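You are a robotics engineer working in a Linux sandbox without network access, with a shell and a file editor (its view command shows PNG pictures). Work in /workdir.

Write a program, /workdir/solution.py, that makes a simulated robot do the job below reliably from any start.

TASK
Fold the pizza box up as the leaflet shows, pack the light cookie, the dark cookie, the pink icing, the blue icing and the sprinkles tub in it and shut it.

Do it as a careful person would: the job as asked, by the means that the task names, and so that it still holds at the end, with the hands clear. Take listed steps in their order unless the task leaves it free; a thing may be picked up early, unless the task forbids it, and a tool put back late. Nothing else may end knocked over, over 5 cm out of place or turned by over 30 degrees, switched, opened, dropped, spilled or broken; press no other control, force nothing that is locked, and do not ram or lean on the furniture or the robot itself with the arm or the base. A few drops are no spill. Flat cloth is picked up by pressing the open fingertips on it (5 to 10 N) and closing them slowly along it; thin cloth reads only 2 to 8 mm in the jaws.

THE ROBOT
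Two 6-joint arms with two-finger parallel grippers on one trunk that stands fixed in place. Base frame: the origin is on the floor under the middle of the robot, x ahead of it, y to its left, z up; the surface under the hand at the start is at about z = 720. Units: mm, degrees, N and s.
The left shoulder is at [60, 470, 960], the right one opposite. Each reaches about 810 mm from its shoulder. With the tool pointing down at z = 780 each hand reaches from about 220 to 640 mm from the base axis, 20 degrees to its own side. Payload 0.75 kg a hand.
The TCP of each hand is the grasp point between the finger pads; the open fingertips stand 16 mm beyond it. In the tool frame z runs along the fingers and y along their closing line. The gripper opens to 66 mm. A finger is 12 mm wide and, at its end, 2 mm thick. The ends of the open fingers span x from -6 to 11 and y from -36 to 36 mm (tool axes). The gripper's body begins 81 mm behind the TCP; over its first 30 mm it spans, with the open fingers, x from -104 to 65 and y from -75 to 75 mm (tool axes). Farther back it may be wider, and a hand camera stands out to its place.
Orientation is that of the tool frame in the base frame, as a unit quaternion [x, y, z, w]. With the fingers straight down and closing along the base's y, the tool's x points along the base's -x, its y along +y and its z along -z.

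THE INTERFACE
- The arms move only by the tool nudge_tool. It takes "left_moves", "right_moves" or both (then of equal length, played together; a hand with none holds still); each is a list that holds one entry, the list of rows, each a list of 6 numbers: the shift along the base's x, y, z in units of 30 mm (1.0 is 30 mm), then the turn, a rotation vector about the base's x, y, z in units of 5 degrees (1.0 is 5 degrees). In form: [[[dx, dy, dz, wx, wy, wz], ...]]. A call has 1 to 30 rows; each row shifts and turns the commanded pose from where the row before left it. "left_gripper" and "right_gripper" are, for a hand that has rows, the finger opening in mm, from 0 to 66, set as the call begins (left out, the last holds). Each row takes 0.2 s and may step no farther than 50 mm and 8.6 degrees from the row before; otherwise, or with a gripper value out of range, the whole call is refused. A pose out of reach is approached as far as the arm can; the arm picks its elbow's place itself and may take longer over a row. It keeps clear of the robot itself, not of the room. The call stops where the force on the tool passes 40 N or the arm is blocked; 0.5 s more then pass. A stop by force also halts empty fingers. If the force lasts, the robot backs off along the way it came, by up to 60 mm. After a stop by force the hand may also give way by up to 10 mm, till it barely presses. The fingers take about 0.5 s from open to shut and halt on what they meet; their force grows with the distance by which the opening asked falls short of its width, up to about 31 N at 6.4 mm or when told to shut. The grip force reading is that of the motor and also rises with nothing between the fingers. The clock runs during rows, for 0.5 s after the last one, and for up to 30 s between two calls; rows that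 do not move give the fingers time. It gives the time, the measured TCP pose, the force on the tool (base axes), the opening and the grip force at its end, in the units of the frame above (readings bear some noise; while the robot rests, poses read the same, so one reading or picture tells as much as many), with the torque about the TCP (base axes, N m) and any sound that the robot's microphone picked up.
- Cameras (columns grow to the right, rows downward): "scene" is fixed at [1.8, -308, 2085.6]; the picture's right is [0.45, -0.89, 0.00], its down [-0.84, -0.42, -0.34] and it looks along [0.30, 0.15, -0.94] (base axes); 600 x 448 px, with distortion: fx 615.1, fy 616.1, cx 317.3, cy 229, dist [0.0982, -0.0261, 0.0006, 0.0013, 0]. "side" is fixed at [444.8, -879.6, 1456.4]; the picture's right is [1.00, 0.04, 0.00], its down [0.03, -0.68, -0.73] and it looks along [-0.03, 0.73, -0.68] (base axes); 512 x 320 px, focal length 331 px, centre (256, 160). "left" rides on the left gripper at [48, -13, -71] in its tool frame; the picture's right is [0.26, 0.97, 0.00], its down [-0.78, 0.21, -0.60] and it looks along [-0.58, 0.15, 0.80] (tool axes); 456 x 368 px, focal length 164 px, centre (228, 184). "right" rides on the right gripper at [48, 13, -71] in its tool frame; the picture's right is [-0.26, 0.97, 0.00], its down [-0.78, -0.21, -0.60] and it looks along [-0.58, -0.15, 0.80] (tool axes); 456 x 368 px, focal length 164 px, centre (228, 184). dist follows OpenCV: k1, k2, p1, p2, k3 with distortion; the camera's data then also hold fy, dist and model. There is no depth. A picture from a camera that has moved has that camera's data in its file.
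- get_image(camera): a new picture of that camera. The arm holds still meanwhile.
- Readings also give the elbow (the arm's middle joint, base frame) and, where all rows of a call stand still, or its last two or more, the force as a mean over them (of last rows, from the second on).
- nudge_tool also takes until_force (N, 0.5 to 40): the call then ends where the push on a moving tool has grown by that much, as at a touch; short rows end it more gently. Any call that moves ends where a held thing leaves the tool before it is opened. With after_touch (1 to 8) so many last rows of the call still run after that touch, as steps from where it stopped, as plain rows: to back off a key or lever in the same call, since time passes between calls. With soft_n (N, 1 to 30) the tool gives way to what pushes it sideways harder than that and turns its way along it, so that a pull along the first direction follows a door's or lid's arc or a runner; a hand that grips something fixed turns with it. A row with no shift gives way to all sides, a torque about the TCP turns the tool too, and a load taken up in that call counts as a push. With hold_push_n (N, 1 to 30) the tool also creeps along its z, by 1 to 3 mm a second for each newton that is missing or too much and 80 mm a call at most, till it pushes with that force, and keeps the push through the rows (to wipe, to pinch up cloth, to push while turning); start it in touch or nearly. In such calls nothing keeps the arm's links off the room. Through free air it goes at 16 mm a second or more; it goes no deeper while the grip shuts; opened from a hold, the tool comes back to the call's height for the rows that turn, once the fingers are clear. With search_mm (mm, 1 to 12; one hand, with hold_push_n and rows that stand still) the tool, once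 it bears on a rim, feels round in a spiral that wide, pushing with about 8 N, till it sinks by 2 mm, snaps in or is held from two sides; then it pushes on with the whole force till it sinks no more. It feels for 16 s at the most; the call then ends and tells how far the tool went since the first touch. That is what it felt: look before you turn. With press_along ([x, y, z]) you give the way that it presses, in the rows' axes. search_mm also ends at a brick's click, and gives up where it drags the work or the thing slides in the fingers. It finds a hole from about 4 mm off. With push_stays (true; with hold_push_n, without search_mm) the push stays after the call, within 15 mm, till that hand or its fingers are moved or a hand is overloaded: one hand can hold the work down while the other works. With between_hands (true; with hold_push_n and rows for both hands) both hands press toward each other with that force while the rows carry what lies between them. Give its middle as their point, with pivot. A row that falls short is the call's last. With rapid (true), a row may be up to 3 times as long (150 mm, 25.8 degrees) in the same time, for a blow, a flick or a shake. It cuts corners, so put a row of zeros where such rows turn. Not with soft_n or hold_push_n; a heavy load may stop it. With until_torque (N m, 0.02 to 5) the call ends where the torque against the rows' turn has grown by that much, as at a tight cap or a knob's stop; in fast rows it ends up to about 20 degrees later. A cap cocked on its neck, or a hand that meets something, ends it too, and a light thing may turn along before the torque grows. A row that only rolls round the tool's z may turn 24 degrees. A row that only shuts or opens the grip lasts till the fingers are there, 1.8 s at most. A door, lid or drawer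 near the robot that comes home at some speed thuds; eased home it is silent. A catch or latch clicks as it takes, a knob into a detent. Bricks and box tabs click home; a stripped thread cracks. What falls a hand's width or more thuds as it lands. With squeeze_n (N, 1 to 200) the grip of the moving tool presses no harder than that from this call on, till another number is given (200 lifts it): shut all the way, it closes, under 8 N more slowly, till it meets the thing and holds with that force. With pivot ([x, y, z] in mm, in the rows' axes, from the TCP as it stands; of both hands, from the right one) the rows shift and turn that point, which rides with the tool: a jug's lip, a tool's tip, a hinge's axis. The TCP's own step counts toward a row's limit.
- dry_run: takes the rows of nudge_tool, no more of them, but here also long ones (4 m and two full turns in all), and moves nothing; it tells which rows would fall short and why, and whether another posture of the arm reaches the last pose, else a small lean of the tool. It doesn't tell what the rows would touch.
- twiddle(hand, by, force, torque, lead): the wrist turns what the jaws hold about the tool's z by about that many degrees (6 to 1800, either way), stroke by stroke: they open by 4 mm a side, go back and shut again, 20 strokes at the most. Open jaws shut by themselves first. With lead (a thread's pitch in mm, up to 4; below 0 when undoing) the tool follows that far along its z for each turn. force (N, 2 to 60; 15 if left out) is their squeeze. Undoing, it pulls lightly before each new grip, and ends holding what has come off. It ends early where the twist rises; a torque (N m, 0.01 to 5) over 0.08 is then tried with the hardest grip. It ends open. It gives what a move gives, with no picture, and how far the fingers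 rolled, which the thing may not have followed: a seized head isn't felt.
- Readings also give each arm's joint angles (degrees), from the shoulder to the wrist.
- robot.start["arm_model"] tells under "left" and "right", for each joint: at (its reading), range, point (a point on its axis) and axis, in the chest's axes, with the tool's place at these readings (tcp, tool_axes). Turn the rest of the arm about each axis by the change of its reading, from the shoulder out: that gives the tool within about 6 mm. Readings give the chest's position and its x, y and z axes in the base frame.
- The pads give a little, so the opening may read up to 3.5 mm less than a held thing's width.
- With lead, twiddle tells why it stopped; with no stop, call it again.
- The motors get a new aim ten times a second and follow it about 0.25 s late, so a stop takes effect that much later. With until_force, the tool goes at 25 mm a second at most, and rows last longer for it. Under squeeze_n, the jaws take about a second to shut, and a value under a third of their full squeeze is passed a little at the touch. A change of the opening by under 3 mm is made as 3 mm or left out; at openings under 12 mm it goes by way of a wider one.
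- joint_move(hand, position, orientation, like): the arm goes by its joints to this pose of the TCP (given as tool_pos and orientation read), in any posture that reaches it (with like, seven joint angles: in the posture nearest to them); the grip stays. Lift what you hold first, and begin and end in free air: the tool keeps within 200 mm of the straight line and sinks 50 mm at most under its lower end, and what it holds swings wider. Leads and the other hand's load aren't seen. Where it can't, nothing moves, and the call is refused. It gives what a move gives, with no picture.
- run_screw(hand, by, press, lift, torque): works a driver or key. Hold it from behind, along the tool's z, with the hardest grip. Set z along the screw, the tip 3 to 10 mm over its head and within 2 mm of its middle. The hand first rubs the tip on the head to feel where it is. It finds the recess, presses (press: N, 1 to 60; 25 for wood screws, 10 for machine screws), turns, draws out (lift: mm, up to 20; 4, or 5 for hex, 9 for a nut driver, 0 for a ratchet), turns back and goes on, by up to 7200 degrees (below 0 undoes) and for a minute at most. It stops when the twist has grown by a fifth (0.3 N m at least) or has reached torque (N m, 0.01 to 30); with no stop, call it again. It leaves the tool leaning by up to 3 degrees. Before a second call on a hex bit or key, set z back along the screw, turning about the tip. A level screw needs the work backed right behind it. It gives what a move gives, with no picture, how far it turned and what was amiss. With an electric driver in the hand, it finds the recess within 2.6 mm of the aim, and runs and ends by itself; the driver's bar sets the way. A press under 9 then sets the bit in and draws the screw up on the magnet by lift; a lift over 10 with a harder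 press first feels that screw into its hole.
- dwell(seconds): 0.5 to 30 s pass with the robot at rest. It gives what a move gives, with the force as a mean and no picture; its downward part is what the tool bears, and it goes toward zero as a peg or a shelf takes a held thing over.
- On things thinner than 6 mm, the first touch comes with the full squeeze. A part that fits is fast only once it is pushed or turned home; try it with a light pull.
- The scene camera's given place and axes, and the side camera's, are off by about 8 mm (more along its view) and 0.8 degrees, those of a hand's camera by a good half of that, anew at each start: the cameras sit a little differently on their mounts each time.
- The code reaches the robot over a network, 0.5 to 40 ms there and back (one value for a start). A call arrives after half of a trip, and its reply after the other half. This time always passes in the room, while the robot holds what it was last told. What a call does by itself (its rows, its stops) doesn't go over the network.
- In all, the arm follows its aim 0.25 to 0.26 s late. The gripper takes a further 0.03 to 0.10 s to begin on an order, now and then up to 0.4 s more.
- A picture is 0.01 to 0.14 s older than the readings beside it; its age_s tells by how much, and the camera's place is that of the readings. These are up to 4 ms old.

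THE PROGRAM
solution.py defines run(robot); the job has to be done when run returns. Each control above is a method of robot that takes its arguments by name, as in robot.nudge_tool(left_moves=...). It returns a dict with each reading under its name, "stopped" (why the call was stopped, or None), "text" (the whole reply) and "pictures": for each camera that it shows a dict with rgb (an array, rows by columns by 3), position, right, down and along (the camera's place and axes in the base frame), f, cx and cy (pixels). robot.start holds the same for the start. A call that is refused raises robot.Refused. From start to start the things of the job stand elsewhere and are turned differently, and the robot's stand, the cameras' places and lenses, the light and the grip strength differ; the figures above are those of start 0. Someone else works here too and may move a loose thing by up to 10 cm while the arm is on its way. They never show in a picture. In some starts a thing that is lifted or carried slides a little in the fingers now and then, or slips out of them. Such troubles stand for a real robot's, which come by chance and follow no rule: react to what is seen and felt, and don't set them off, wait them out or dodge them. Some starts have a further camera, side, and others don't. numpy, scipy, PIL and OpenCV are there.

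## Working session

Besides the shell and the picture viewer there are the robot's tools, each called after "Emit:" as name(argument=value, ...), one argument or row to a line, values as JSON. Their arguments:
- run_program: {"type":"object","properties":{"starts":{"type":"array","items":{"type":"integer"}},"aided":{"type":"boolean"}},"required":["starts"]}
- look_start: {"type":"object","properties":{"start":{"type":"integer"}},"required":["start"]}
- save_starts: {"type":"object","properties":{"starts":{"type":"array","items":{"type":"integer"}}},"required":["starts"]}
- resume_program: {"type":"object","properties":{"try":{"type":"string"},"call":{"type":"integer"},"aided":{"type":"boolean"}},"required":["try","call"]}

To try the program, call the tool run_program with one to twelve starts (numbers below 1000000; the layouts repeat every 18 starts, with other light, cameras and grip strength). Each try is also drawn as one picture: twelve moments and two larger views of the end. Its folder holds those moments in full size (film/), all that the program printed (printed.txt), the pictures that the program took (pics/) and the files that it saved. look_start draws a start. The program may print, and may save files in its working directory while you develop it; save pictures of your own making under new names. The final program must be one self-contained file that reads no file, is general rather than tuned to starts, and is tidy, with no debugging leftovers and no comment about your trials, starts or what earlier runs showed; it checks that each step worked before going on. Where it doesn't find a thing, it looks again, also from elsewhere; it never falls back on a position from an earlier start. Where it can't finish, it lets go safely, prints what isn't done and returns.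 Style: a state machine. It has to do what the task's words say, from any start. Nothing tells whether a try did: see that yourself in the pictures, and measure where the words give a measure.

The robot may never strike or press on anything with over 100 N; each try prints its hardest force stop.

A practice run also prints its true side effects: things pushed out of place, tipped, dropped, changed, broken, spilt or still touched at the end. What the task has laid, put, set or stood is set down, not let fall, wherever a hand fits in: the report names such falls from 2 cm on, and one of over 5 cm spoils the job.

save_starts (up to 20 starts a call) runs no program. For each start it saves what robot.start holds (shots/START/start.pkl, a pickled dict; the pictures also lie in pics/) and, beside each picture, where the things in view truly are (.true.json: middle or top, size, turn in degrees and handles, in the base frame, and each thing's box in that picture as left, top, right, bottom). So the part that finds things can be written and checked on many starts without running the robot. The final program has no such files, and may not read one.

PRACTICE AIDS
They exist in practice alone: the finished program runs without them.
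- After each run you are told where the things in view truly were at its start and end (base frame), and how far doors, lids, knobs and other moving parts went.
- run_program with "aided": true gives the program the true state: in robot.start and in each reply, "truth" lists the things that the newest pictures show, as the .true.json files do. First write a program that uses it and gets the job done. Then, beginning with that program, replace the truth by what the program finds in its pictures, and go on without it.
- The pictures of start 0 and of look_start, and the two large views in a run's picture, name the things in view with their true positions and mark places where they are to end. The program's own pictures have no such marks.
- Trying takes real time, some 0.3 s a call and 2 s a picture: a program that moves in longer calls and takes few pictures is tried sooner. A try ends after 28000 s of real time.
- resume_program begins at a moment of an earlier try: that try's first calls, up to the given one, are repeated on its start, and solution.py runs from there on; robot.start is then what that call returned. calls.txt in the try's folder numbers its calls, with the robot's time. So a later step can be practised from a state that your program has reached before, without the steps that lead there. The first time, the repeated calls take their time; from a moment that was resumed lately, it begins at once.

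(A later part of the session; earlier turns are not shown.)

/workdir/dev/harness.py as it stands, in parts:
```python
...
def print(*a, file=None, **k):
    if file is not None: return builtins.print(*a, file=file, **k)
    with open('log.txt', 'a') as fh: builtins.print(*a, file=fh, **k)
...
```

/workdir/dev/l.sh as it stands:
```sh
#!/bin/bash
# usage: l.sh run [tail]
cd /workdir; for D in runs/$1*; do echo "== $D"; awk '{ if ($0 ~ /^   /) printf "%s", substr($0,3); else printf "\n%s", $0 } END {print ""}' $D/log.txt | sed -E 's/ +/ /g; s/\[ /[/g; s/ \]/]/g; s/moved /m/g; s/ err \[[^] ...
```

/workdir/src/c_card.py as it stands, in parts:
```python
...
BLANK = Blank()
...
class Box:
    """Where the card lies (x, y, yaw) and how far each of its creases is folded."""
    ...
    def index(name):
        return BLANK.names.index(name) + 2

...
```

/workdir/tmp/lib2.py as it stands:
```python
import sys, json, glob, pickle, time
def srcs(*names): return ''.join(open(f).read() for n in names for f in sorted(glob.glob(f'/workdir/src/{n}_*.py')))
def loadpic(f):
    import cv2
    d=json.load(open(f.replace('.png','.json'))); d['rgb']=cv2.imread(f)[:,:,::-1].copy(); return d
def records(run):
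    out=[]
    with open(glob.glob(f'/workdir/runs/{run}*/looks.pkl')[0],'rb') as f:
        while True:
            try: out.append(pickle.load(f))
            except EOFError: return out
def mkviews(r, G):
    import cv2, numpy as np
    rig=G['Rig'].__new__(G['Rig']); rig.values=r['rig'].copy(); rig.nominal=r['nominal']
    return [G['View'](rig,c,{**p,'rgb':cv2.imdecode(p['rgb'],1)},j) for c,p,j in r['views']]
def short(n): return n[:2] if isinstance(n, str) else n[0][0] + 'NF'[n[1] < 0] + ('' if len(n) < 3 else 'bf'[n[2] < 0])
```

Emit:
run_program(
  starts=[13,11,6,3],
  aided=true,
)

```text
start 13: the program ran to its end; ended at 353 s after 266 calls; force stops 0; side effects: none; picture: runs/062_start13/film.png
truly, at the start (base frame, mm): pizza box middle [358.0, -161.0, 721.0], turned -180.0 degrees; light cookie middle [331.0, 256.0, 732.0], turned -92.0 degrees; pizza box inside top [358.0, -163.0, 723.0], turned -180.0 degrees; dark cookie middle [341.0, 179.0, 732.0], turned -72.0 degrees; pink icing middle [418.0, 253.0, 735.0], turned -92.0 degrees; blue icing middle [426.0, 176.0, 735.0], turned -92.0 degrees; sprinkles tub middle [500.0, 212.0, 735.0], turned -92.0 degrees; pizza box right front ear middle [242.0, -39.0, 721.0], turned to -0.0 degrees (shut 90.0, open 0.0); pizza box front wall middle [358.0, -40.0, 721.0], turned to -0.0 degrees (shut 90.0, open 0.0); pizza box wall top middle [358.0, -13.0, 721.0], turned to -0.0 degrees (shut 90.0, open 0.0); pizza box inner wall middle [358.0, 14.0, 721.0], turned to 0.0 degrees (shut 90.0, open 0.0); pizza box right side middle [243.0, -162.0, 721.0], turned to 0.0 degrees (shut 90.0, open 0.0); teal party tray middle [412.0, 215.0, 725.0], turned -92.0 degrees; pizza box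 left front ear middle [473.0, -38.0, 721.0], turned to -0.0 degrees (shut 90.0, open 0.0); pizza box left side middle [474.0, -161.0, 721.0], turned to 0.0 degrees (shut 90.0, open 0.0); pizza box right back ear middle [243.0, -282.0, 721.0], turned to 0.0 degrees (shut 90.0, open 0.0)
truly, at the end (base frame, mm): pizza box middle [403.0, -324.0, 722.0], turned 161.0 degrees; light cookie middle [331.0, 256.0, 732.0], turned -92.0 degrees; pizza box inside top [402.0, -326.0, 723.0], turned 161.0 degrees; dark cookie middle [341.0, 179.0, 732.0], turned -72.0 degrees; pink icing middle [418.0, 253.0, 735.0], turned -92.0 degrees; blue icing middle [426.0, 176.0, 735.0], turned -92.0 degrees; sprinkles tub middle [500.0, 212.0, 735.0], turned -92.0 degrees; pizza box left lid wing middle [427.0, -585.0, 722.0], turned to 0.2 degrees (shut 90.0, open 0.0); pizza box lid flap middle [292.0, -654.0, 722.0], turned to 0.1 degrees (shut 90.0, open 0.0); pizza box lid middle [327.0, -548.0, 721.0], turned to 0.0 degrees (shut 90.0, open 0.0); teal party tray middle [412.0, 215.0, 725.0], turned -92.0 degrees; pizza box left back ear middle [474.0, -475.0, 722.0], turned to 0.3 degrees (shut 90.0, open 0.0); pizza box right lid wing middle [226.0, -518.0, 722.0], turned to 0.0 degrees (shut 90.0, open 0.0); pizza box back wall middle [364.0, -439.0, 722.0], turned to -0.0 degrees (shut 90.0, open 0.0); pizza box right back ear middle [272.0, -407.0, 745.0], turned to 0.0 degrees (shut 90.0, open 0.0); pizza box left side middle [512.0, -361.0, 722.0], turned to 1.2 degrees (shut 90.0, open 0.0)
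truly, parts that move: pizza box right front ear turns from 90 (shut) to 0 (open) degrees: -0 at the start, -7.5 to 1.5 on the way, 1.4 at the end; pizza box front wall turns from 90 (shut) to 0 (open) degrees: -0 at the start, -1.8 to 1.6 on the way, 0 at the end; pizza box wall top turns from 90 (shut) to 0 (open) degrees: -0 at the start, -0 to 1.4 on the way, 1.1 at the end; pizza box inner wall turns from 90 (shut) to 0 (open) degrees: 0 at the start, 0 to 0.9 on the way, 0.8 at the end; pizza box right side turns from 90 (shut) to 0 (open) degrees: 0 at the start, 0 to 131 on the way, 76.4 at the end; pizza box left front ear turns from 90 (shut) to 0 (open) degrees: -0 at the start, -0 to 2.7 on the way, 1.1 at the end; pizza box left side turns from 90 (shut) to 0 (open) degrees: 0 at the start, 0 to 2 on the way, 1.2 at the end; pizza box right back ear turns from 90 (shut) to 0 (open) degrees: 0 at the start, 0 to 0 on the way, 0 at the end

start 11: the program ran to its end; ended at 978 s after 639 calls; force stops 0; side effects: none; picture: runs/062_start11/film.png
truly, at the start (base frame, mm): pizza box middle [306.0, -295.0, 721.0], turned 175.0 degrees; light cookie middle [283.0, 93.0, 732.0], turned -90.0 degrees; pizza box inside top [306.0, -297.0, 723.0], turned 175.0 degrees; dark cookie middle [295.0, 17.0, 732.0], turned -70.0 degrees; pink icing middle [370.0, 93.0, 735.0], turned -90.0 degrees; blue icing middle [380.0, 17.0, 735.0], turned -90.0 degrees; sprinkles tub middle [453.0, 55.0, 735.0], turned -90.0 degrees; teal party tray middle [365.0, 55.0, 725.0], turned -90.0 degrees; pizza box left side middle [422.0, -306.0, 721.0], turned to 0.0 degrees (shut 90.0, open 0.0); pizza box left back ear middle [411.0, -425.0,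 721.0], turned to 0.0 degrees (shut 90.0, open 0.0); pizza box back wall middle [296.0, -416.0, 721.0], turned to -0.0 degrees (shut 90.0, open 0.0); pizza box left front ear middle [432.0, -184.0, 721.0], turned to -0.0 degrees (shut 90.0, open 0.0); pizza box inner wall middle [322.0, -121.0, 721.0], turned to 0.0 degrees (shut 90.0, open 0.0); pizza box front wall middle [317.0, -175.0, 721.0], turned to -0.0 degrees (shut 90.0, open 0.0); pizza box wall top middle [320.0, -148.0, 721.0], turned to -0.0 degrees (shut 90.0, open 0.0); pizza box right side middle [191.0, -285.0, 721.0], turned to 0.0 degrees (shut 90.0, open 0.0)
truly, at the end (base frame, mm): pizza box middle [404.0, -343.0, 722.0], turned -163.0 degrees; light cookie middle [283.0, 93.0, 732.0], turned -90.0 degrees; pizza box inside top [404.0, -344.0, 723.0], turned -163.0 degrees; dark cookie middle [295.0, 17.0, 732.0], turned -70.0 degrees; pink icing middle [370.0, 93.0, 735.0], turned -90.0 degrees; blue icing middle [380.0, 17.0, 735.0], turned -90.0 degrees; sprinkles tub middle [453.0, 55.0, 735.0], turned -90.0 degrees; pizza box right lid wing middle [371.0, -602.0, 722.0], turned to 0.4 degrees (shut 90.0, open 0.0); pizza box lid flap middle [503.0, -675.0, 722.0], turned to 0.1 degrees (shut 90.0, open 0.0); pizza box lid middle [471.0, -569.0, 721.0], turned to 0.0 degrees (shut 90.0, open 0.0); pizza box right back ear middle [360.0, -454.0, 753.0], turned to 87.7 degrees (shut 90.0, open 0.0); pizza box left lid wing middle [574.0, -542.0, 722.0], turned to 0.4 degrees (shut 90.0, open 0.0); pizza box back wall middle [438.0, -458.0, 722.0], turned to -0.0 degrees (shut 90.0, open 0.0); pizza box left back ear middle [503.0, -412.0, 754.0], turned to 86.8 degrees (shut 90.0, open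 0.0); lighting board middle [535.0, 565.0, 767.0], turned -180.0 degrees; pizza box right side middle [309.0, -371.0, 744.0], turned to 71.8 degrees (shut 90.0, open 0.0)
truly, parts that move: pizza box left side turns from 90 (shut) to 0 (open) degrees: 0 at the start, 0 to 138.5 on the way, 68.6 at the end; pizza box left back ear turns from 90 (shut) to 0 (open) degrees: 0 at the start, -8.1 to 147.9 on the way, 86.8 at the end; pizza box back wall turns from 90 (shut) to 0 (open) degrees: -0 at the start, -2.7 to 2.2 on the way, -0 at the end; pizza box left front ear turns from 90 (shut) to 0 (open) degrees: -0 at the start, -8.1 to 138.6 on the way, 80.7 at the end; pizza box inner wall turns from 90 (shut) to 0 (open) degrees: 0 at the start, 0 to 121.5 on the way, 37.2 at the end; pizza box front wall turns from 90 (shut) to 0 (open) degrees: -0 at the start, -2.2 to 102.3 on the way, 32.9 at the end; pizza box wall top turns from 90 (shut) to 0 (open) degrees: -0 at the start, -6.1 to 15.1 on the way, -1.6 at the end; pizza box right side turns from 90 (shut) to 0 (open) degrees: 0 at the start, 0 to 139.5 on the way, 71.8 at the end

start 6: the program ran to its end; ended at 383 s after 289 calls; force stops 0; side effects: none; picture: runs/062_start6/film.png
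truly, at the start (base frame, mm): pizza box middle [516.0, -304.0, 721.0], turned -171.0 degrees; light cookie middle [567.0, 25.0, 732.0], turned 100.0 degrees; pizza box inside top [516.0, -305.0, 723.0], turned -171.0 degrees; dark cookie middle [543.0, 98.0, 732.0], turned 120.0 degrees; pink icing middle [481.0, 11.0, 735.0], turned 100.0 degrees; blue icing middle [459.0, 84.0, 735.0], turned 100.0 degrees; sprinkles tub middle [393.0, 35.0, 735.0], turned 100.0 degrees; pizza box right front ear middle [382.0, -202.0, 721.0], turned to -0.0 degrees (shut 90.0, open 0.0); pizza box right side middle [402.0, -323.0, 721.0], turned to 0.0 degrees (shut 90.0, open 0.0); pizza box front wall middle [496.0, -184.0, 721.0], turned to -0.0 degrees (shut 90.0, open 0.0); pizza box wall top middle [491.0, -157.0, 721.0], turned to -0.0 degrees (shut 90.0, open 0.0); pizza box inner wall middle [487.0, -131.0, 721.0], turned to 0.0 degrees (shut 90.0, open 0.0); pizza box right back ear middle [422.0, -441.0, 721.0], turned to 0.0 degrees (shut 90.0, open 0.0); lighting board middle [585.0, 565.0, 767.0], turned -180.0 degrees; pizza box left front ear middle [610.0, -164.0, 721.0], turned to -0.0 degrees (shut 90.0, open 0.0); pizza box back wall middle [536.0, -423.0, 721.0], turned to -0.0 degrees (shut 90.0, open 0.0)
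truly, at the end (base frame, mm): pizza box middle [404.0, -325.0, 722.0], turned 162.0 degrees; light cookie middle [567.0, 25.0, 732.0], turned 100.0 degrees; pizza box inside top [404.0, -327.0, 723.0], turned 162.0 degrees; dark cookie middle [543.0, 98.0, 732.0], turned 120.0 degrees; pink icing middle [481.0, 11.0, 735.0], turned 100.0 degrees; blue icing middle [459.0, 84.0, 735.0], turned 100.0 degrees; sprinkles tub middle [393.0, 35.0, 735.0], turned 100.0 degrees; pizza box left lid wing middle [431.0, -586.0, 722.0], turned to 0.0 degrees (shut 90.0, open 0.0); pizza box lid flap middle [297.0, -655.0, 722.0], turned to 0.1 degrees (shut 90.0, open 0.0); pizza box lid middle [331.0, -550.0, 721.0], turned to 0.0 degrees (shut 90.0, open 0.0); pizza box left back ear middle [477.0, -475.0, 722.0], turned to 0.3 degrees (shut 90.0, open 0.0); pizza box right lid wing middle [230.0, -520.0, 722.0], turned to 0.1 degrees (shut 90.0, open 0.0); pizza box back wall middle [367.0, -440.0, 722.0], turned to -0.0 degrees (shut 90.0, open 0.0); pizza box right back ear middle [275.0, -409.0, 745.0], turned to -9.9 degrees (shut 90.0, open 0.0); lighting board middle [585.0, 565.0, 767.0], turned -180.0 degrees; pizza box left side middle [514.0, -361.0, 722.0], turned to 0.4 degrees (shut 90.0, open 0.0)
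truly, parts that move: pizza box right front ear turns from 90 (shut) to 0 (open) degrees: -0 at the start, -23.3 to 0.3 on the way, -9.7 at the end; pizza box right side turns from 90 (shut) to 0 (open) degrees: 0 at the start, 0 to 146.1 on the way, 86.5 at the end; pizza box front wall turns from 90 (shut) to 0 (open) degrees: -0 at the start, -1.9 to 2.3 on the way, 0 at the end; pizza box wall top turns from 90 (shut) to 0 (open) degrees: -0 at the start, -0 to 1.4 on the way, 1 at the end; pizza box inner wall turns from 90 (shut) to 0 (open) degrees: 0 at the start, 0 to 0.2 on the way, 0.2 at the end; pizza box right back ear turns from 90 (shut) to 0 (open) degrees: 0 at the start, -23.7 to 0 on the way, -9.9 at the end; pizza box left front ear turns from 90 (shut) to 0 (open) degrees: -0 at the start, -0 to 0.6 on the way, 0.6 at the end; pizza box back wall turns from 90 (shut) to 0 (open) degrees: -0 at the start, -1.2 to 0.4 on the way, -0 at the end

start 3: the program ran to its end; ended at 967 s after 620 calls; force stops 0; side effects: none; picture: runs/062_start3/film.png
truly, at the start (base frame, mm): pizza box middle [413.0, -246.0, 721.0], turned 165.0 degrees; light cookie middle [524.0, 62.0, 732.0], turned 82.0 degrees; pizza box inside top [413.0, -248.0, 723.0], turned 165.0 degrees; dark cookie middle [523.0, 139.0, 732.0], turned 102.0 degrees; pink icing middle [438.0, 74.0, 735.0], turned 82.0 degrees; blue icing middle [439.0, 151.0, 735.0], turned 82.0 degrees; sprinkles tub middle [361.0, 123.0, 735.0], turned 82.0 degrees; pizza box left side middle [525.0, -275.0, 721.0], turned to 0.0 degrees (shut 90.0, open 0.0); pizza box back wall middle [382.0, -363.0, 721.0], turned to -0.0 degrees (shut 90.0, open 0.0); pizza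 box left back ear middle [494.0, -392.0, 721.0], turned to 0.0 degrees (shut 90.0, open 0.0); pizza box front wall middle [444.0, -129.0, 721.0], turned to -0.0 degrees (shut 90.0, open 0.0); pizza box left front ear middle [556.0, -157.0, 721.0], turned to -0.0 degrees (shut 90.0, open 0.0); pizza box right side middle [301.0, -217.0, 721.0], turned to 0.0 degrees (shut 90.0, open 0.0); pizza box wall top middle [451.0, -103.0, 721.0], turned to -0.0 degrees (shut 90.0, open 0.0); teal party tray middle [448.0, 111.0, 725.0], turned 82.0 degrees; pizza box right back ear middle [271.0, -333.0, 721.0], turned to 0.0 degrees (shut 90.0, open 0.0)
truly, at the end (base frame, mm): pizza box middle [410.0, -371.0, 722.0], turned -169.0 degrees; light cookie middle [524.0, 62.0, 732.0], turned 82.0 degrees; pizza box inside top [410.0, -373.0, 723.0], turned -169.0 degrees; dark cookie middle [523.0, 139.0, 732.0], turned 102.0 degrees; pink icing middle [438.0, 74.0, 735.0], turned 82.0 degrees; blue icing middle [439.0, 151.0, 735.0], turned 82.0 degrees; sprinkles tub middle [361.0, 123.0, 735.0], turned 82.0 degrees; pizza box lid flap middle [474.0, -712.0, 722.0], turned to 0.9 degrees (shut 90.0, open 0.0); pizza box right lid wing middle [350.0, -626.0, 722.0], turned to 0.5 degrees (shut 90.0, open 0.0); pizza box lid middle [454.0, -603.0, 721.0], turned to 0.0 degrees (shut 90.0, open 0.0); pizza box left lid wing middle [558.0, -587.0, 722.0], turned to 0.2 degrees (shut 90.0, open 0.0); pizza box right back ear middle [362.0, -476.0, 748.0], turned to 87.9 degrees (shut 90.0, open 0.0); pizza box back wall middle [432.0, -490.0, 722.0], turned to -0.0 degrees (shut 90.0, open 0.0); pizza box left back ear middle [500.0, -450.0, 753.0], turned to 87.3 degrees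 (shut 90.0, open 0.0); teal party tray middle [448.0, 111.0, 725.0], turned 82.0 degrees; pizza box right side middle [318.0, -388.0, 746.0], turned to 84.6 degrees (shut 90.0, open 0.0)
truly, parts that move: pizza box left side turns from 90 (shut) to 0 (open) degrees: 0 at the start, 0 to 139.9 on the way, 70.7 at the end; pizza box back wall turns from 90 (shut) to 0 (open) degrees: -0 at the start, -2.4 to 2.2 on the way, -0 at the end; pizza box left back ear turns from 90 (shut) to 0 (open) degrees: 0 at the start, -11.1 to 149.4 on the way, 87.3 at the end; pizza box front wall turns from 90 (shut) to 0 (open) degrees: -0 at the start, -1.3 to 99.6 on the way, 29.4 at the end; pizza box left front ear turns from 90 (shut) to 0 (open) degrees: -0 at the start, -11.1 to 133.4 on the way, 78.4 at the end; pizza box right side turns from 90 (shut) to 0 (open) degrees: 0 at the start, 0 to 141.7 on the way, 84.6 at the end; pizza box wall top turns from 90 (shut) to 0 (open) degrees: -0 at the start, -0 to 63 on the way, 22.6 at the end; pizza box right back ear turns from 90 (shut) to 0 (open) degrees: 0 at the start, -15 to 150.2 on the way, 87.9 at the end
```

```bash
cd /workdir; dev/l.sh 062 | uniq | cut -c1-200
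```

```text
== runs/062_start11

#81 survey [303.8 -296.5 175.1] [-2.6 -1.1 0.2] longer -0.3 m[1 0 0]
#83 move_blank [405. -325. 162.] m[-14 10 1]
#93 lift_side 1 m[-14 -5 -5] sN=46(-2) eNf=-1(-1)
#133 stand_side 1 145 m[-2 5 1] sN=83(-0) eNf=-1(-0) eNb=-1(+0) wF=0(+4)
#156 lift_side -1
sides: the card is not to be seen as expected m[-16 10 -9] fr=1(+2) ri=1(-2) in=0(-1) ba=-0(+2) li=0(-2) fl=0(+0) sN=82(-2) eNf=-1(-2) eNb=1(-2) wN=0(+3) sF=44(+1) eFf=0(
#199 move_box [405. -325. 162.] m[0 0 -1]
#209 stand_side -1 145
sides: the fingers missed the card m[-15 4 1] sF=46(+0) eFf=0(-2) eFb=0(-1)
#229 stand_side -1 145 m[6 -3 0] sF=82(-1) eFf=-1(-1) eFb=-1(-0) wF=0(+5)
#252 move_box [412. -385. 187.] m[3 2 -2] wF=0(+5)
#262 fold_ear 1 -1 m[-150 -39 -72] ba=-2(+5) sN=83(-1) eNf=28(-0) wF=0(+5)
#286 move_box [412. -385. 187.] m[2 2 -1] wF=0(+5)
#296 fold_ear 1 -1 m[-9 -11 -6] sN=83(+0) eNf=73(-1) wF=0(+6)
#318 fold_ear 1 -1 m[-2 -2 -1] sN=83(-0) eNf=82(-1) wF=0(+7)
#339 fold_ear -1 -1 m[158 -23 75] sF=82(-2) eFf=26(+1) wF=0(+7)
#363 move_box [412. -385. 187.] m[2 1 0] wF=0(+7)
#373 fold_ear -1 -1 m[4 -1 1] sF=82(-1) eFf=81(-1) wF=0(+8)
#395 fold_ear 1 1 m[-88 26 41] sN=83(-3) eNb=54(-0)
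#419 move_box [412. -385. 187.] m[3 -4 0]
#429 fold_ear 1 1 m[-3 1 1] sN=83(-0) eNb=89(+1) wF=0(+5)
#451 fold_ear -1 1 m[111 51 -56] sF=82(-1) eFb=43(+0)
#475 move_box [412. -385. 187.] m[2 0 0] ri=1(-4)
#485 fold_ear -1 1 m[6 3 -2] fr=0(+4) ri=1(-5) in=1(-5) sF=82(-1) eFb=88(+1) wF=0(+5)
#508 tip_over -1 m[-3 -6 -2] fr=25(+8) ri=1(-8) in=1(-8) wF=0(+6)
#527 raise_front m[1 0 0] fr=50(+10) ri=1(-10) in=1(-10) wF=0(+6)
#546 roll_front m[5 -6 0] fr=52(-5) ri=2(+54) in=72(-50) wF=0(+7)
#573 lock_front
#587 STOP 1 (right hand): the held thing left the tool; the commanded pose is now the m[3 -21 0] fr=56(-8) ri=1(+120) in=43(+15) sN=72(+9) eNf=85(-4) eFf=81(+14) wF=0(+7)
#609 lock_front
front_wall: the card has been mm[-6 22 6] fr=20(+28) ri=-2(+122) in=34(+24) sN=72(+9) eNf=85(-4) eFf=81(+14) wF=0(+7)
#617 lock_front
front_wall: the card has been mm[-6 16 5] fr=20(+29) ri=-2(+123) in=34(+23) sN=72(+9) eNf=85(-4) eFf=81(+14) wF=0(+7)
#625 lock_front
front_wall: the card has been mm[-4 14 4] fr=19(+30) ri=-2(+123) in=35(+23) sN=72(+9) eFf=81(+14) wF=0(+7)
#633 lock_front
front_wall: the card has been moved
Not done: front_wall, back_wall, wings, flap, packing, lid
#639 end front_wall cpu 58
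== runs/062_start13

#81 survey [359. -160.9 180.6] [0.6 0.5 0.3] longer 0.7 m[4 3 0]
#83 move_blank [405. -325. 162.] m[4 58 15]
#93 move_blank [405. -325. 162.] m[-14 30 11]
#103 lift_side 1 m[-23 -1 -5] sN=77(+2) eNf=1(-3)
#135 move_blank [405. -325. 162.] m[-3 7 2]
#145 stand_side 1 149
#145 move_blank [405. -325. 162.] m[-2 4 1]
#155 stand_side 1 149
#155 move_blank [405. -325. 162.] m[0 4 1]
#165 stand_side 1 149
#165 move_blank [405. -325. 162.] m[-2 3 1]
#175 stand_side 1 149
#175 move_blank [405. -325. 162.] m[-2 2 0]
#185 stand_side 1 149
#185 move_blank [405. -325. 162.] m[-2 2 0]
#195 stand_side 1 149
#195 move_blank [405. -325. 162.] m[0 2 0]
#205 stand_side 1 149
#205 move_blank [405. -325. 162.] m[0 2 0]
#215 stand_side 1 149
#215 move_blank [405. -325. 162.] m[-1 2 0]
#225 stand_side 1 149
#225 move_blank [405. -325. 162.] m[-1 1 0]
#235 stand_side 1 149
#235 move_blank [405. -325. 162.] m[-1 2 0]
#245 stand_side 1 149
#245 move_blank [405. -325. 162.] m[-1 1 0]
#255 stand_side 1 149
#255 move_blank [405. -325. 162.]
Not done: sides, ears, front_wall, back_wall, wings, flap, packing, lid
#266 end sides cpu 28
== runs/062_start3

#81 survey [410.2 -244.2 165.4] [-3.2 1.8 0.1] longer 2.4 m[3 1 0]
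#83 move_blank [405. -325. 162.] m[5 30 1]
#93 lift_side 1 m[2 4 1] sN=46(-0) eNf=1(-1)
#128 stand_side 1 145 m[-4 3 0] sN=84(+1) eNf=-2(+1) eNb=-2(+1) wF=0(+4)
#151 lift_side -1 m[-1 -4 -1] sF=47(-2) eFf=1(+0) wF=0(+4)
#186 stand_side -1 145 m[7 -3 1] sF=83(-1) eFf=-1(-0) eFb=-1(-1) wF=0(+5)
#209 move_box [412. -385. 187.] m[2 0 0] wF=0(+5)
#219 fold_ear 1 -1 m[-122 -48 -60] sN=84(-1) eNf=31(+0) wF=0(+5)
#243 move_box [412. -385. 187.] m[2 1 0] wF=0(+5)
#253 fold_ear 1 -1 m[5 6 4] sN=84(+0) eNf=82(+3) wF=0(+6)
#275 fold_ear -1 -1 m[61 -20 29] sF=83(-2) eFf=59(-1) wF=0(+8)
#299 move_box [412. -385. 187.] m[-1 3 0] wF=0(+8)
#309 fold_ear -1 -1 m[12 -6 5] sF=83(-0) eFf=79(-1) wF=0(+9)
#330 fold_ear 1 1 m[-146 -6 68] sN=85(-2) eNb=33(-0)
#354 move_box [412. -385. 187.] m[3 -1 0]
#364 fold_ear 1 1 m[-3 -2 0] in=0(-4) sN=85(+1) eNb=89(+1) wF=0(+5)
#387 fold_ear -1 1 m[88 49 -45] wN=0(-4) sF=84(-1) eFb=50(+1)
#411 move_box [412. -385. 187.] m[-1 2 1] wN=0(-4)
#421 fold_ear -1 1 m[2 1 -1] ri=1(-5) in=1(-5) sF=84(-1) eFb=89(+1) wF=0(+5)
#443 tip_over -1 m[-7 -6 -3] fr=26(+7) ri=1(-6) in=1(-7) wF=0(+6)
#462 raise_front m[0 0 0] fr=50(+9) ri=1(-8) in=1(-8) wF=0(+7)
#481 roll_front m[5 -6 0] fr=52(-0) ri=30(+23) in=47(-23) wF=0(+7)
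#508 lock_front
#520 STOP 1 (right hand): the held thing left the tool; the commanded pose is now the
#538 heard: thud m[5 8 1] fr=50(-0) ri=30(+14) in=70(-13) eNf=83(-0) eFf=82(+1) wF=0(+7)
#544 lock_front
#554 STOP 1 (right hand): the held thing left the tool; the commanded pose is now the m[13 -19 1] fr=55(+2) ri=24(+96) in=18(+43) sN=76(+9) eNf=84(+8) eFf=79(+11) wF=0(+6
#580 lock_front
front_wall: the card has been mm[-10 26 6] fr=18(+40) ri=21(+99) in=13(+48) sN=76(+9) eNf=84(+8) eFf=79(+11) wF=0(+6)
#588 lock_front
front_wall: the card has been mm[-8 21 5] fr=17(+41) ri=22(+99) in=14(+48) sN=76(+9) eNf=84(+8) eFf=79(+11) wF=0(+6)
#596 lock_front
front_wall: the card has been mm[-10 16 4] fr=16(+41) ri=22(+99) in=14(+48) sN=76(+9) eNf=83(+8) eFf=78(+11) wF=0(+6)
#604 move_box [412. -385. 187.] m[-2 1 0] fr=30(+27) ri=23(+98) in=17(+45) eNf=83(+8) eFf=78(+11) wF=0(+6)
#614 lock_front
front_wall: the card has been moved
Not done: front_wall, back_wall, wings, flap, packing, lid
#620 end front_wall cpu 57
== runs/062_start6

#81 survey [516.8 -304.6 189.4] [1. -0.8 -0.1] longer -0.6 m[2 1 0]
#83 move_blank [405. -325. 162.] m[30 0 4]
#93 lift_side 1 m[0 5 0] sN=47(-2) eNf=-0(-1)
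#135 stand_side 1 145 m[-5 7 0] sN=87(-9) eNf=-10(+11) eNb=-10(+8) wF=0(+5)
#158 stand_side 1 149
#158 move_blank [405. -325. 162.] m[7 2 0] sN=87(-9) eNf=-10(+11) eNb=-10(+8) wF=0(+5)
#168 stand_side 1 149
#168 move_blank [405. -325. 162.] m[2 0 0] sN=86(-8) eNf=-10(+11) eNb=-10(+8) wF=0(+5)
#178 stand_side 1 149
#178 move_blank [405. -325. 162.] m[1 -2 0] sN=86(-8) eNf=-10(+11) eNb=-10(+8) wF=0(+5)
#188 stand_side 1 149
#188 move_blank [405. -325. 162.] m[0 -1 0] sN=86(-8) eNf=-10(+11) eNb=-10(+8) wF=0(+5)
#198 stand_side 1 149
#198 move_blank [405. -325. 162.] m[0 -2 0] sN=86(-8) eNf=-10(+11) eNb=-10(+8) wF=0(+5)
#208 stand_side 1 149
#208 move_blank [405. -325. 162.] m[0 -2 0] sN=86(-8) eNf=-10(+11) eNb=-10(+8) wF=0(+5)
#218 stand_side 1 149
#218 move_blank [405. -325. 162.] m[-1 -2 0] sN=86(-8) eNf=-10(+11) eNb=-10(+8) wF=0(+5)
#228 stand_side 1 149
#228 move_blank [405. -325. 162.] m[-1 -2 0] sN=86(-8) eNf=-10(+11) eNb=-10(+8) wF=0(+5)
#238 stand_side 1 149
#238 move_blank [405. -325. 162.] m[0 -2 0] sN=86(-8) eNf=-10(+11) eNb=-10(+8) wF=0(+5)
#248 stand_side 1 149
#248 move_blank [405. -325. 162.] m[0 -2 0] sN=86(-8) eNf=-10(+11) eNb=-10(+8) wF=0(+5)
#258 stand_side 1 149
#258 move_blank [405. -325. 162.] m[0 -1 0] sN=86(-8) eNf=-10(+11) eNb=-10(+8) wF=0(+5)
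#268 stand_side 1 149
#268 move_blank [405. -325. 162.] m[0 -1 0] sN=86(-8) eNf=-10(+11) eNb=-10(+8) wF=0(+5)
#278 stand_side 1 149
#278 move_blank [405. -325. 162.]
Not done: sides, ears, front_wall, back_wall, wings, flap, packing, lid
#289 end sides cpu 28
```

```bash
cd /workdir; ls runs/061_start3; dev/l.sh 061 | grep -E "==|fold_ear|roll_front|stand_side|lift_side" | cut -c1-110; dev/l.sh 059 | grep -E "==|roll_front|lock_fr" | cut -c1-130
```

```text
calls.txt
film
film.png
log.txt
looks.pkl
pics
printed.txt
solution.py
state.pkl
steps.txt
stops.txt
== runs/061_start1
#104 lift_side 1 m[-16 -24 -14] sN=51(-2) eNf=-1(-1)
#159 stand_side 1 145
#190 stand_side 1 145 m[-4 4 0] sN=87(-3) eNf=-10(+7) eNb=-10(+8)
#212 lift_side -1 m[15 -9 1] sF=78(-0) eFf=1(-0)
#247 stand_side -1 145 m[5 -4 1] sF=83(-0) eFf=-1(-0) eFb=-1(-2)
#279 fold_ear 1 -1 m[-11 -13 -7] sN=87(-1) eNf=86(-1)
#303 fold_ear -1 -1 m[16 -11 8] sF=83(-1) eFf=87(-1)
#327 fold_ear 1 1 m[-85 24 39] sN=87(-2) eNb=59(-0) eFf=87(+5)
#361 fold_ear 1 1 m[-1 -1 0] sN=87(-0) eNb=91(+1)
#383 fold_ear -1 1 m[11 10 -5] sF=83(-1) eFb=88(+1)
#445 roll_front m[6 -3 1] fr=52(+1) ri=57(-4) in=14(+5)
== runs/061_start3
#93 lift_side 1 m[8 11 -1] sN=45(+0) eNf=0(-1)
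#145 stand_side 1 145 m[-5 2 0] sN=84(+1) eNf=-1(-0) eNb=-1(+1)
#167 lift_side -1 m[-2 -5 -3] sF=48(-1) eFf=-0(+0)
#202 stand_side -1 145 m[9 -1 0] sF=83(-1) eFf=-1(-0) eFb=-1(-0) wF=0(+4)
#234 fold_ear 1 -1 m[-25 -24 -16] sN=84(-0) eNf=68(+24)
#268 fold_ear 1 -1 m[-8 -3 -2] sN=84(+1) eNf=90(-0)
#290 fold_ear -1 -1 m[2 -3 2] sF=83(-1) eFf=90(-1)
#314 fold_ear 1 1 m[-10 6 5] sN=84(+1) eNb=88(+1)
#338 fold_ear -1 1 m[6 5 -3] sF=83(-1) eFb=89(+2)
#400 roll_front m[3 -5 0] fr=52(+2) ri=57(-4) in=14(+3)
== runs/061_start6
#93 lift_side 1 m[-1 4 0] sN=47(-2) eNf=-0(-1)
#135 stand_side 1 145 m[-5 2 0] sN=84(-3) eNf=-1(+5) eNb=-1(+1)
#157 lift_side -1 m[-2 4 -5] sF=54(+0) eFf=-1(+1)
#192 stand_side -1 145 m[12 -2 -1] sF=83(-0) eFf=-1(-0) eFb=-1(-2)
#224 fold_ear 1 -1 m[0 -1 0] sN=84(+1) eNf=91(-0)
#248 fold_ear -1 -1 m[4 -4 2] sF=83(-1) eFf=89(+6)
#272 fold_ear 1 1 m[-52 20 23] sN=85(-1) eNb=73(-1)
#306 fold_ear 1 1 m[-2 0 0] sN=85(+1) eNb=91(+1)
#327 fold_ear -1 1 m[27 23 -15] sF=83(-0) eFb=82(+0)
#361 fold_ear -1 1 m[4 1 -2] sF=83(-0) eFb=91(+1)
#420 roll_front m[6 -8 -1] fr=52(+0) ri=58(-1) in=17(+2) eFf=88(+5)
== runs/061_start8
#105 lift_side 1 m[0 2 1] sN=47(-2) eNf=1(-2)
#145 stand_side 1 145 m[-3 5 0] sN=87(-2) eNf=-9(+8) eNb=-10(+8)
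#167 lift_side -1 m[-1 -2 -2] sF=49(+1) eFf=1(-4)
#202 stand_side -1 145 m[8 -2 0] sF=83(+0) eFf=-1(-0) eFb=-1(-0)
#234 fold_ear 1 -1 m[-4 -5 -3] sN=87(-5) eNf=88(+10)
#258 fold_ear -1 -1 m[1 -1 1] sF=83(+0) eFf=91(-1)
#282 fold_ear 1 1 m[-8 5 3] sN=87(+0) eNb=89(+2)
#306 fold_ear -1 1 m[9 9 -5] sF=83(-0) eFb=88(+1)
#368 roll_front m[8 -10 0] fr=52(+1) ri=57(-1) in=18(+1) eFf=87(+6)
== runs/059_start1
#486 roll_front m[8 -8 0] fr=52(+1) ri=57(-3) in=16(+3)
#513 lock_front m[10 1 1] fr=45(-9) ri=22(+62) in=84(+11) eNf=87(+9) eFf=84(+12)
#553 lock_front
#570 lock_front
#587 lock_front
#604 lock_front
== runs/059_start11
#471 roll_front m[4 -9 0] fr=52(+1) ri=57(-9) in=19(+10)
#498 lock_front
== runs/059_start13
#485 roll_front m[3 -7 -1] fr=52(+1) ri=57(-3) in=18(+4)
#512 lock_front
== runs/059_start6
#418 roll_front m[5 -8 0] fr=52(-0) ri=57(+0) in=18(+1) eFf=88(+7)
#445 lock_front
#467 lock_front
#484 lock_front
#501 lock_front
#518 lock_front
```

```bash
cd /workdir; ls runs/061_start3/*.py 2>/dev/null; grep -n "def fold_ear" -A24 runs/061_start3/solution.py 2>/dev/null; dev/l.sh 061_start3 | sed -n '/lock_front/,$p' | cut -c1-150 | head -40
```

```text
runs/061_start3/solution.py
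1024:    def fold_ear(self, side, end):
1025-        """Turns an ear in; once it is over the flat card, the hand presses down so that the box stays put."""
1026-        arm, name = self.right, ('ear', side, end)
1027-        crease = Crease(self.box.at(side * HALF_WIDTH, end * 93.3, 26), end * self.box.axes[:, 1], -side * self.box.axes[:, 0])
1028-        start, top = self.box[name], 153
1029-
1030-        def plan(flip, first=start, last=top):
1031-            return [(crease.at(44, 0, angle), tool_axes(flip * crease.ray(angle + 90), -Z))
1032-                    for angle in np.linspace(first, last, int(abs(last - first) / 6) + 2)]
1033-
1034-        (flip,), bend = arm.easiest(plan, [(1,), (-1,)])
1035-        self.approach(arm, shifted(bend[0], 55 * Z), 30)
1036-        arm.line(bend[0])
1037-        self.take_card()
1038-        self.expect({('side', side): self.box['side', side], name: kept(top)})
1039-        free = sum(np.linspace(start, top, len(bend)) < 14)
1040-        arm.follow([shifted(pose, 2 * Z) for pose in bend[:free]])
1041-        sunk = arm.bear(bend[free:], -12 * Z)
1042-        arm.hold(SET_TIME)
1043-        arm.follow([shifted(pose, sunk) for pose in plan(flip, top, kept(top) + 6)])
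1044-        arm.grip(30)
1045-        arm.shift(60 * Z, push=0 * Z)
1046-
1047-    def tip_over(self, end):
1048-        """Starts the front or back crease by tipping the box over it, held by an ear."""
#427 lock_front
#429 r [36 292 231] e [0 2 1] F [-1 0 -8] g 64.0 65.9 0.0 fr=52? ri=57? in=14? eNf=88? eFf=88? sN=84 sF=83? d[-1 -2 0] t0
#433 r [-1 -131 70] e [-1 1 1] F [-3 -2 7] g 65.9 0.1 fr=52 ri=58 in=14 eNf=88 eFf=88 sN=84 sF=83 d[-1 -2 0] t0
#435 r [0 -110 62] e [0 0 -2] F [-14 -9 -5] g 65.9 0.1 fr=60 ri=72 in=16 eNf=88 eFf=88 sN=84 sF=83 d[0 -4 0] t0
#437 r [0 -84 39] e [0 1 2] F [-4 -4 17] g 65.9 0.0 fr=83 ri=82 in=29 eNf=101 eFf=104 sN=91 sF=92 d[0 -5 0] t0
#439 r [-3 -79 41] e [-3 -2 5] F [-11 -8 2] g 43.77742684230255 46.1 7.4 fr=84 ri=76 in=36 eNf=99 eFf=104 sN=91 sF=92 d[3 -1 0] t0
#441 r [-6 -79 39] e [-6 -2 9] F [19 8 25] g 40.43819657062373 42.9 6.5 fr=85 ri=63 in=55 eNf=96 eFf=103 sN=89 sF=92 d[4 -1 0] t0
#443 r [-7 -79 33] e [-7 1 9] F [12 7 26] g 35.80040717545161 37.1 2.7 fr=90 ri=38 in=89 eNf=92 eFf=103 sN=84 sF=92 d[5 0 0] t0
#445 r [-7 -81 31] e [-7 2 13] F [18 12 30] g 30.05026864081525 32.0 16.5 fr=91 ri=30 in=103 eNf=92 eFf=100 sN=84 sF=92 d[5 0 0] t0
#447 r [-2 -88 15] e [-2 -1 0] F [2 1 0] g 23.418652425822398 22.4 1.0 fr=88 ri=73 in=88 eNf=90 eFf=90 sN=88 sF=88 d[3 0 0] t0
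#447 STOP 1 (right hand): the held thing left the tool; the commanded pose is now the
#449 r [-2 -88 14] e [-2 2 1] F [-7 1 13] g 16.17182183918773 16.0 5.2 fr=89 ri=75 in=94 eNf=90 eFf=90 sN=88 sF=88 d[4 -2 0] t0
#451 r [-2 -94 16] e [0 -1 1] F [5 2 -7] g 0.0 8.3 30.1 fr=90 ri=72 in=108 eNf=90 eFf=90 sN=88 sF=88 d[3 1 0] t0
#453 r [-2 -94 16] e [0 -1 1] F [4 1 -7] g 0.0 8.3 29.9 fr=90 ri=72 in=108 eNf=90 eFf=90 sN=88 sF=88 d[4 1 0] t0
#455 r [-1 -94 14] e [2 0 -2] F [-13 -6 -7] g 8.3 31.0 fr=90 ri=75 in=106 eNf=90 eFf=90 sN=89 sF=89 d[3 1 0] t0
#457 r [-1 -94 14] e [1 0 -2] F [-14 -6 -6] g 8.6 32.0 fr=90 ri=78 in=103 eNf=90 eFf=90 sN=89 sF=89 d[3 0 1] t0
#459 r [-1 -94 15] e [1 1 -1] F [-12 -6 -3] g 9.3 33.3 fr=90 ri=80 in=100 eNf=90 eFf=90 sN=89 sF=89 d[3 0 0] t1
#459 heard: click, click
#461 r [-1 -94 15] e [1 1 -1] F [-5 -2 -4] g 40.0 40.3 0.0 fr=90 ri=80 in=99 eNf=90 eFf=90 sN=89 sF=89 d[3 0 0] t0
#463 r [0 -95 69] e [2 0 -2] F [2 2 -11] g 40.3 0.1 fr=90 ri=80 in=99 eNf=90 eFf=90 sN=89 sF=89 d[3 0 0] t0 m[3 0 0] fr=90(+2) ri=80(+2) in=99(+1) eNf
#479 end done cpu 42
```

```bash
cd /workdir; for s in 1 8; do dev/l.sh 061_start$s | sed -n '/lock_front/,$p' | cut -c1-150 | sed -E 's/\.[0-9]{5,}//' | sed -n 3,16p; echo; done; dev/l.sh 061_start1 | sed -n '/stand_side/,/lift_side/p' | cut -c1-150 | head -30
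```

```text
#476 r [36 298 268] e [0 0 -2] F [1 1 -8] g 65.9 0.0 fr=52? ri=57? in=14? eNf=86? eFf=87? sN=87 sF=83? d[2 -1 0] t0
#480 r [-1 -133 70] e [-1 0 0] F [-3 -4 7] g 65.9 0.1 fr=52 ri=58 in=14 eNf=86 eFf=87 sN=87 sF=83 d[1 -1 0] t0
#482 r [0 -112 64] e [0 -2 0] F [-14 -11 -4] g 65.9 0.0 fr=60 ri=70 in=16 eNf=86 eFf=87 sN=87 sF=83 d[2 -4 0] t0
#484 r [0 -86 40] e [0 -1 2] F [-2 -4 15] g 65.9 0.0 fr=82 ri=84 in=27 eNf=93 eFf=103 sN=90 sF=92 d[2 -5 0] t0
#486 r [-2 -80 42] e [-2 -4 5] F [-13 -9 1] g 43 46.2 6.7 fr=82 ri=78 in=35 eNf=89 eFf=102 sN=88 sF=92 d[5 -1 0] t0
#488 r [-3 -81 41] e [-3 -3 11] F [16 8 23] g 40 43.5 8.6 fr=83 ri=74 in=42 eNf=89 eFf=101 sN=88 sF=92 d[5 -1 0] t0
#490 r [-3 -81 35] e [-3 -1 12] F [15 9 25] g 35 34.3 2.4 fr=88 ri=47 in=81 eNf=89 eFf=101 sN=88 sF=92 d[5 -1 0] t0
#492 r [-6 -83 31] e [-6 0 13] F [14 9 26] g 30 30.5 12.0 fr=91 ri=36 in=98 eNf=96 eFf=100 sN=88 sF=92 d[7 1 0] t0
#494 r [-2 -87 16] e [-2 0 1] F [3 2 -1] g 23 23.5 0.9 fr=88 ri=78 in=81 eNf=90 eFf=90 sN=88 sF=88 d[6 0 0] t0
#494 STOP 1 (right hand): the held thing left the tool; the commanded pose is now the
#496 r [-1 -89 14] e [-1 1 1] F [11 8 11] g 16 17.3 9.1 fr=89 ri=79 in=89 eNf=90 eFf=90 sN=88 sF=88 d[5 -1 0] t0
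#498 r [1 -95 14] e [2 -1 0] F [2 2 -8] g 0.0 8.4 27.4 fr=90 ri=72 in=108 eNf=90 eFf=90 sN=88 sF=88 d[3 1 0] t0
#500 r [0 -95 15] e [1 -2 0] F [3 2 -8] g 0.0 8.4 27.5 fr=90 ri=72 in=108 eNf=90 eFf=90 sN=88 sF=88 d[3 1 0] t0
#502 r [2 -94 14] e [2 1 -1] F [-12 -6 -4] g 8.4 29.0 fr=90 ri=74 in=106 eNf=90 eFf=90 sN=89 sF=88 d[3 1 1] t0

#401 r [0 -130 68] e [0 0 0] F [-3 -4 6] g 66.1 0.1 fr=52 ri=57 in=18 eNf=87 eFf=87 sN=87 sF=83 d[1 -1 0] t0
#403 r [1 -110 61] e [1 -1 -1] F [-13 -11 -6] g 66.1 0.1 fr=63 ri=68 in=20 eNf=87 eFf=87 sN=87 sF=83 d[1 -3 0] t0
#405 r [0 -88 38] e [0 -2 3] F [-5 -5 16] g 66.1 0.1 fr=82 ri=80 in=34 eNf=91 eFf=101 sN=89 sF=92 d[1 -3 0] t0
#407 r [-2 -79 40] e [-2 -3 4] F [-13 -8 -1] g 43 44.7 3.0 fr=83 ri=76 in=41 eNf=89 eFf=100 sN=88 sF=92 d[4 -2 0] t0
#409 r [-2 -80 38] e [-2 -2 9] F [13 6 21] g 40 43.5 11.3 fr=83 ri=73 in=46 eNf=89 eFf=99 sN=88 sF=92 d[4 -2 0] t0
#411 r [-3 -81 33] e [-3 -1 9] F [16 8 23] g 35 33.6 1.3 fr=88 ri=47 in=85 eNf=89 eFf=99 sN=88 sF=92 d[4 -2 0] t0
#413 r [0 -83 19] e [0 0 0] F [11 7 6] g 30 29.9 0.3 fr=88 ri=75 in=75 eNf=89 eFf=89 sN=88 sF=88 d[4 -2 0] t0
#415 r [-1 -87 16] e [-1 0 1] F [11 7 9] g 23 22.0 1.0 fr=88 ri=81 in=80 eNf=90 eFf=90 sN=88 sF=88 d[3 -1 0] t0
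#417 r [-1 -90 13] e [-1 0 1] F [-1 -1 0] g 16 16.5 2.8 fr=89 ri=76 in=94 eNf=90 eFf=90 sN=88 sF=88 d[4 0 0] t0
#417 STOP 1 (right hand): the held thing left the tool; the commanded pose is now the
#419 r [0 -93 14] e [1 1 0] F [3 3 0] g 0.0 8.4 29.0 fr=90 ri=72 in=108 eNf=90 eFf=90 sN=88 sF=88 d[3 0 0] t0
#421 r [-1 -93 14] e [0 0 0] F [4 2 -1] g 0.0 8.1 29.3 fr=90 ri=72 in=108 eNf=90 eFf=90 sN=88 sF=88 d[3 0 0] t0
#423 r [0 -93 13] e [1 0 -1] F [-15 -7 -3] g 8.4 29.9 fr=90 ri=75 in=105 eNf=90 eFf=90 sN=89 sF=89 d[3 0 0] t0
#425 r [1 -93 13] e [2 0 -2] F [-13 -7 -5] g 8.7 31.6 fr=90 ri=78 in=102 eNf=90 eFf=90 sN=89 sF=89 d[3 -1 0] t0

#159 stand_side 1 145
#169 STOP 8 (right hand): the force on the tool passed its limit at 40 N (the reading
sides: the right hand was stopped m[18 -5 -1] sN=52(-1) eNf=-1(-1) eNb=-0(+1)
#180 move_blank [405. -325. 162.] m[14 -4 -3]
#190 stand_side 1 145 m[-4 4 0] sN=87(-3) eNf=-10(+7) eNb=-10(+8)
#212 lift_side -1 m[15 -9 1] sF=78(-0) eFf=1(-0)
#247 stand_side -1 145 m[5 -4 1] sF=83(-0) eFf=-1(-0) eFb=-1(-2)
#269 move_box [412. -385. 187.] m[2 1 0]
#279 fold_ear 1 -1 m[-11 -13 -7] sN=87(-1) eNf=86(-1)
#303 fold_ear -1 -1 m[16 -11 8] sF=83(-1) eFf=87(-1)
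#327 fold_ear 1 1 m[-85 24 39] sN=87(-2) eNb=59(-0) eFf=87(+5)
#351 move_box [412. -385. 187.] m[2 -4 1]
#361 fold_ear 1 1 m[-1 -1 0] sN=87(-0) eNb=91(+1)
#383 fold_ear -1 1 m[11 10 -5] sF=83(-1) eFb=88(+1)
#407 tip_over -1 m[1 0 0] fr=26(+1)
#426 raise_front m[3 -1 0] fr=50(+2)
#445 roll_front m[6 -3 1] fr=52(+1) ri=57(-4) in=14(+5)
#472 lock_front
#474 r [36 299 232] e [-1 1 2] F [0 0 -7] g 64.0 65.9 0.1 fr=52? ri=57? in=14? eNf=86? eFf=87? sN=87 sF=83? d[2 -1 0] t0
#476 r [36 298 268] e [0 0 -2] F [1 1 -8] g 65.9 0.0 fr=52? ri=57? in=14? eNf=86? eFf=87? sN=87 sF=83? d[2 -1 0] t0
#480 r [-1 -133 70] e [-1 0 0] F [-3 -4 7] g 65.9 0.1 fr=52 ri=58 in=14 eNf=86 eFf=87 sN=87 sF=83 d[1 -1 0] t0
#482 r [0 -112 64] e [0 -2 0] F [-14 -11 -4] g 65.9 0.0 fr=60 ri=70 in=16 eNf=86 eFf=87 sN=87 sF=83 d[2 -4 0] t0
#484 r [0 -86 40] e [0 -1 2] F [-2 -4 15] g 65.9 0.0 fr=82 ri=84 in=27 eNf=93 eFf=103 sN=90 sF=92 d[2 -5 0] t0
#486 r [-2 -80 42] e [-2 -4 5] F [-13 -9 1] g 43.77742684230255 46.2 6.7 fr=82 ri=78 in=35 eNf=89 eFf=102 sN=88 sF=92 d[5 -1 0] t0
#488 r [-3 -81 41] e [-3 -3 11] F [16 8 23] g 40.43819657062371 43.5 8.6 fr=83 ri=74 in=42 eNf=89 eFf=101 sN=88 sF=92 d[5 -1 0] t0
#490 r [-3 -81 35] e [-3 -1 12] F [15 9 25] g 35.80040717545167 34.3 2.4 fr=88 ri=47 in=81 eNf=89 eFf=101 sN=88 sF=92 d[5 -1 0] t0
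#492 r [-6 -83 31] e [-6 0 13] F [14 9 26] g 30.05026864081522 30.5 12.0 fr=91 ri=36 in=98 eNf=96 eFf=100 sN=88 sF=92 d[7 1 0] t0
#494 r [-2 -87 16] e [-2 0 1] F [3 2 -1] g 23.41865242582239 23.5 0.9 fr=88 ri=78 in=81 eNf=90 eFf=90 sN=88 sF=88 d[6 0 0] t0
#494 STOP 1 (right hand): the held thing left the tool; the commanded pose is now the
#496 r [-1 -89 14] e [-1 1 1] F [11 8 11] g 16.171821839187725 17.3 9.1 fr=89 ri=79 in=89 eNf=90 eFf=90 sN=88 sF=88 d[5 -1 0] t0
```

```bash
cd /workdir/tmp; cat > t24.py <<'E'
from lib2 import *
exec(srcs('a','b','c','d'))
np.set_printoptions(suppress=True,precision=0,linewidth=200)
I=[Box.index(n) for n in ('front','ridge','inner')]
out=[]
for d in sorted(glob.glob('/workdir/runs/0[56]*_start*/looks.pkl')):
    run=d.split('/')[-2]
    try: R=records(run)
    except Exception as e: continue
    for r in R:
        if r['kind']=='look' and r['truth'] is not None and len(r['views'])==3 and len(r['expected'])==len(BLANK.names)+2:
            out.append((run,r))
print(len(out))
pickle.dump(out,open('alllooks.pkl','wb'))
for run,r in out:
    if 'inner' in r['names']: print(run,r['calls'],r['truth'][I],r['got'][I],r['expected'][I])
E
python3 t24.py | awk '{printf "%s; ", $0} NR%2==0{print ""}' | sed -E 's/ +/ /g'; ls -la alllooks.pkl
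```

```text
211; 055_start1 402 [52. 57. 17.] [52. 55. 20.] [52. 58. 18.]; 
055_start1 423 [52. 57. 51.] [52. 56. 52.] [90. 83. 96.]; 055_start1 442 [52. 54. 51.] [51. 61. 44.] [90. 83. 96.]; 
055_start1 462 [52. 53. 51.] [52. 60. 45.] [90. 83. 96.]; 055_start11 479 [52. 57. 16.] [52. 54. 20.] [52. 58. 18.]; 
055_start11 509 [52. 57. 16.] [91. 88. 97.] [117. 92. 99.]; 056_start1 402 [52. 57. 17.] [53. 56. 19.] [52. 58. 18.]; 
056_start1 464 [ 90. 79. 100.] [ 91. 83. 102.] [90. 83. 96.]; 057_start1 402 [52. 57. 17.] [53. 53. 23.] [52. 58. 18.]; 
059_start1 512 [52. 57. 18.] [53. 53. 22.] [52. 58. 18.]; 059_start1 540 [ 90. 80. 100.] [ 90. 85. 101.] [90. 83. 96.]; 
059_start11 498 [52. 57. 19.] [53. 48. 29.] [52. 58. 18.]; 059_start11 525 [90. 80. 99.] [92. 75. 91.] [90. 83. 96.]; 
059_start13 512 [52. 57. 18.] [53. 53. 22.] [52. 58. 18.]; 059_start13 540 [ 90. 80. 100.] [ 90. 85. 101.] [90. 83. 96.]; 
059_start6 445 [52. 57. 18.] [52. 58. 19.] [52. 58. 18.]; 059_start6 467 [52. 43. 53.] [ 48. 73. 101.] [90. 83. 96.]; 
059_start6 484 [52. 54. 53.] [51. 61. 46.] [90. 83. 96.]; 059_start6 501 [52. 54. 53.] [ 54. 60. 101.] [90. 83. 96.]; 
059_start6 518 [52. 54. 53.] [ 54. 60. 101.] [90. 83. 96.]; 061_start1 472 [52. 57. 14.] [53. 53. 19.] [52. 58. 18.]; 
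061_start1 518 [90. 80. 99.] [ 90. 79. 102.] [90. 83. 96.]; 061_start3 427 [52. 57. 14.] [54. 54. 17.] [52. 58. 18.]; 
061_start3 471 [90. 80. 99.] [ 92. 82. 101.] [90. 83. 96.]; 061_start6 447 [52. 58. 17.] [52. 56. 19.] [52. 58. 18.]; 
061_start6 493 [90. 80. 99.] [ 91. 81. 100.] [90. 83. 96.]; 061_start8 395 [52. 57. 18.] [53. 57. 19.] [52. 58. 18.]; 
061_start8 439 [90. 80. 99.] [ 93. 77. 103.] [90. 83. 96.]; 062_start11 199 [1. 1. 0.] [ 3. -1. -1.] [ 2. -1. -1.]; 
062_start11 573 [52. 2. 72.] [46. 55. 23.] [52. 58. 18.]; 062_start11 609 [56. 1. 43.] [ 49. 121. 58.] [90. 81. 98.]; 
062_start3 508 [52. 30. 47.] [52. 52. 24.] [52. 58. 18.]; 062_start3 544 [50. 30. 70.] [50. 43. 57.] [90. 81. 98.]; 
062_start3 580 [55. 24. 18.] [ 57. 120. 61.] [90. 81. 98.]; -rw-r--r-- 1 agent agent 195874626 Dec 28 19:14 alllooks.pkl
```

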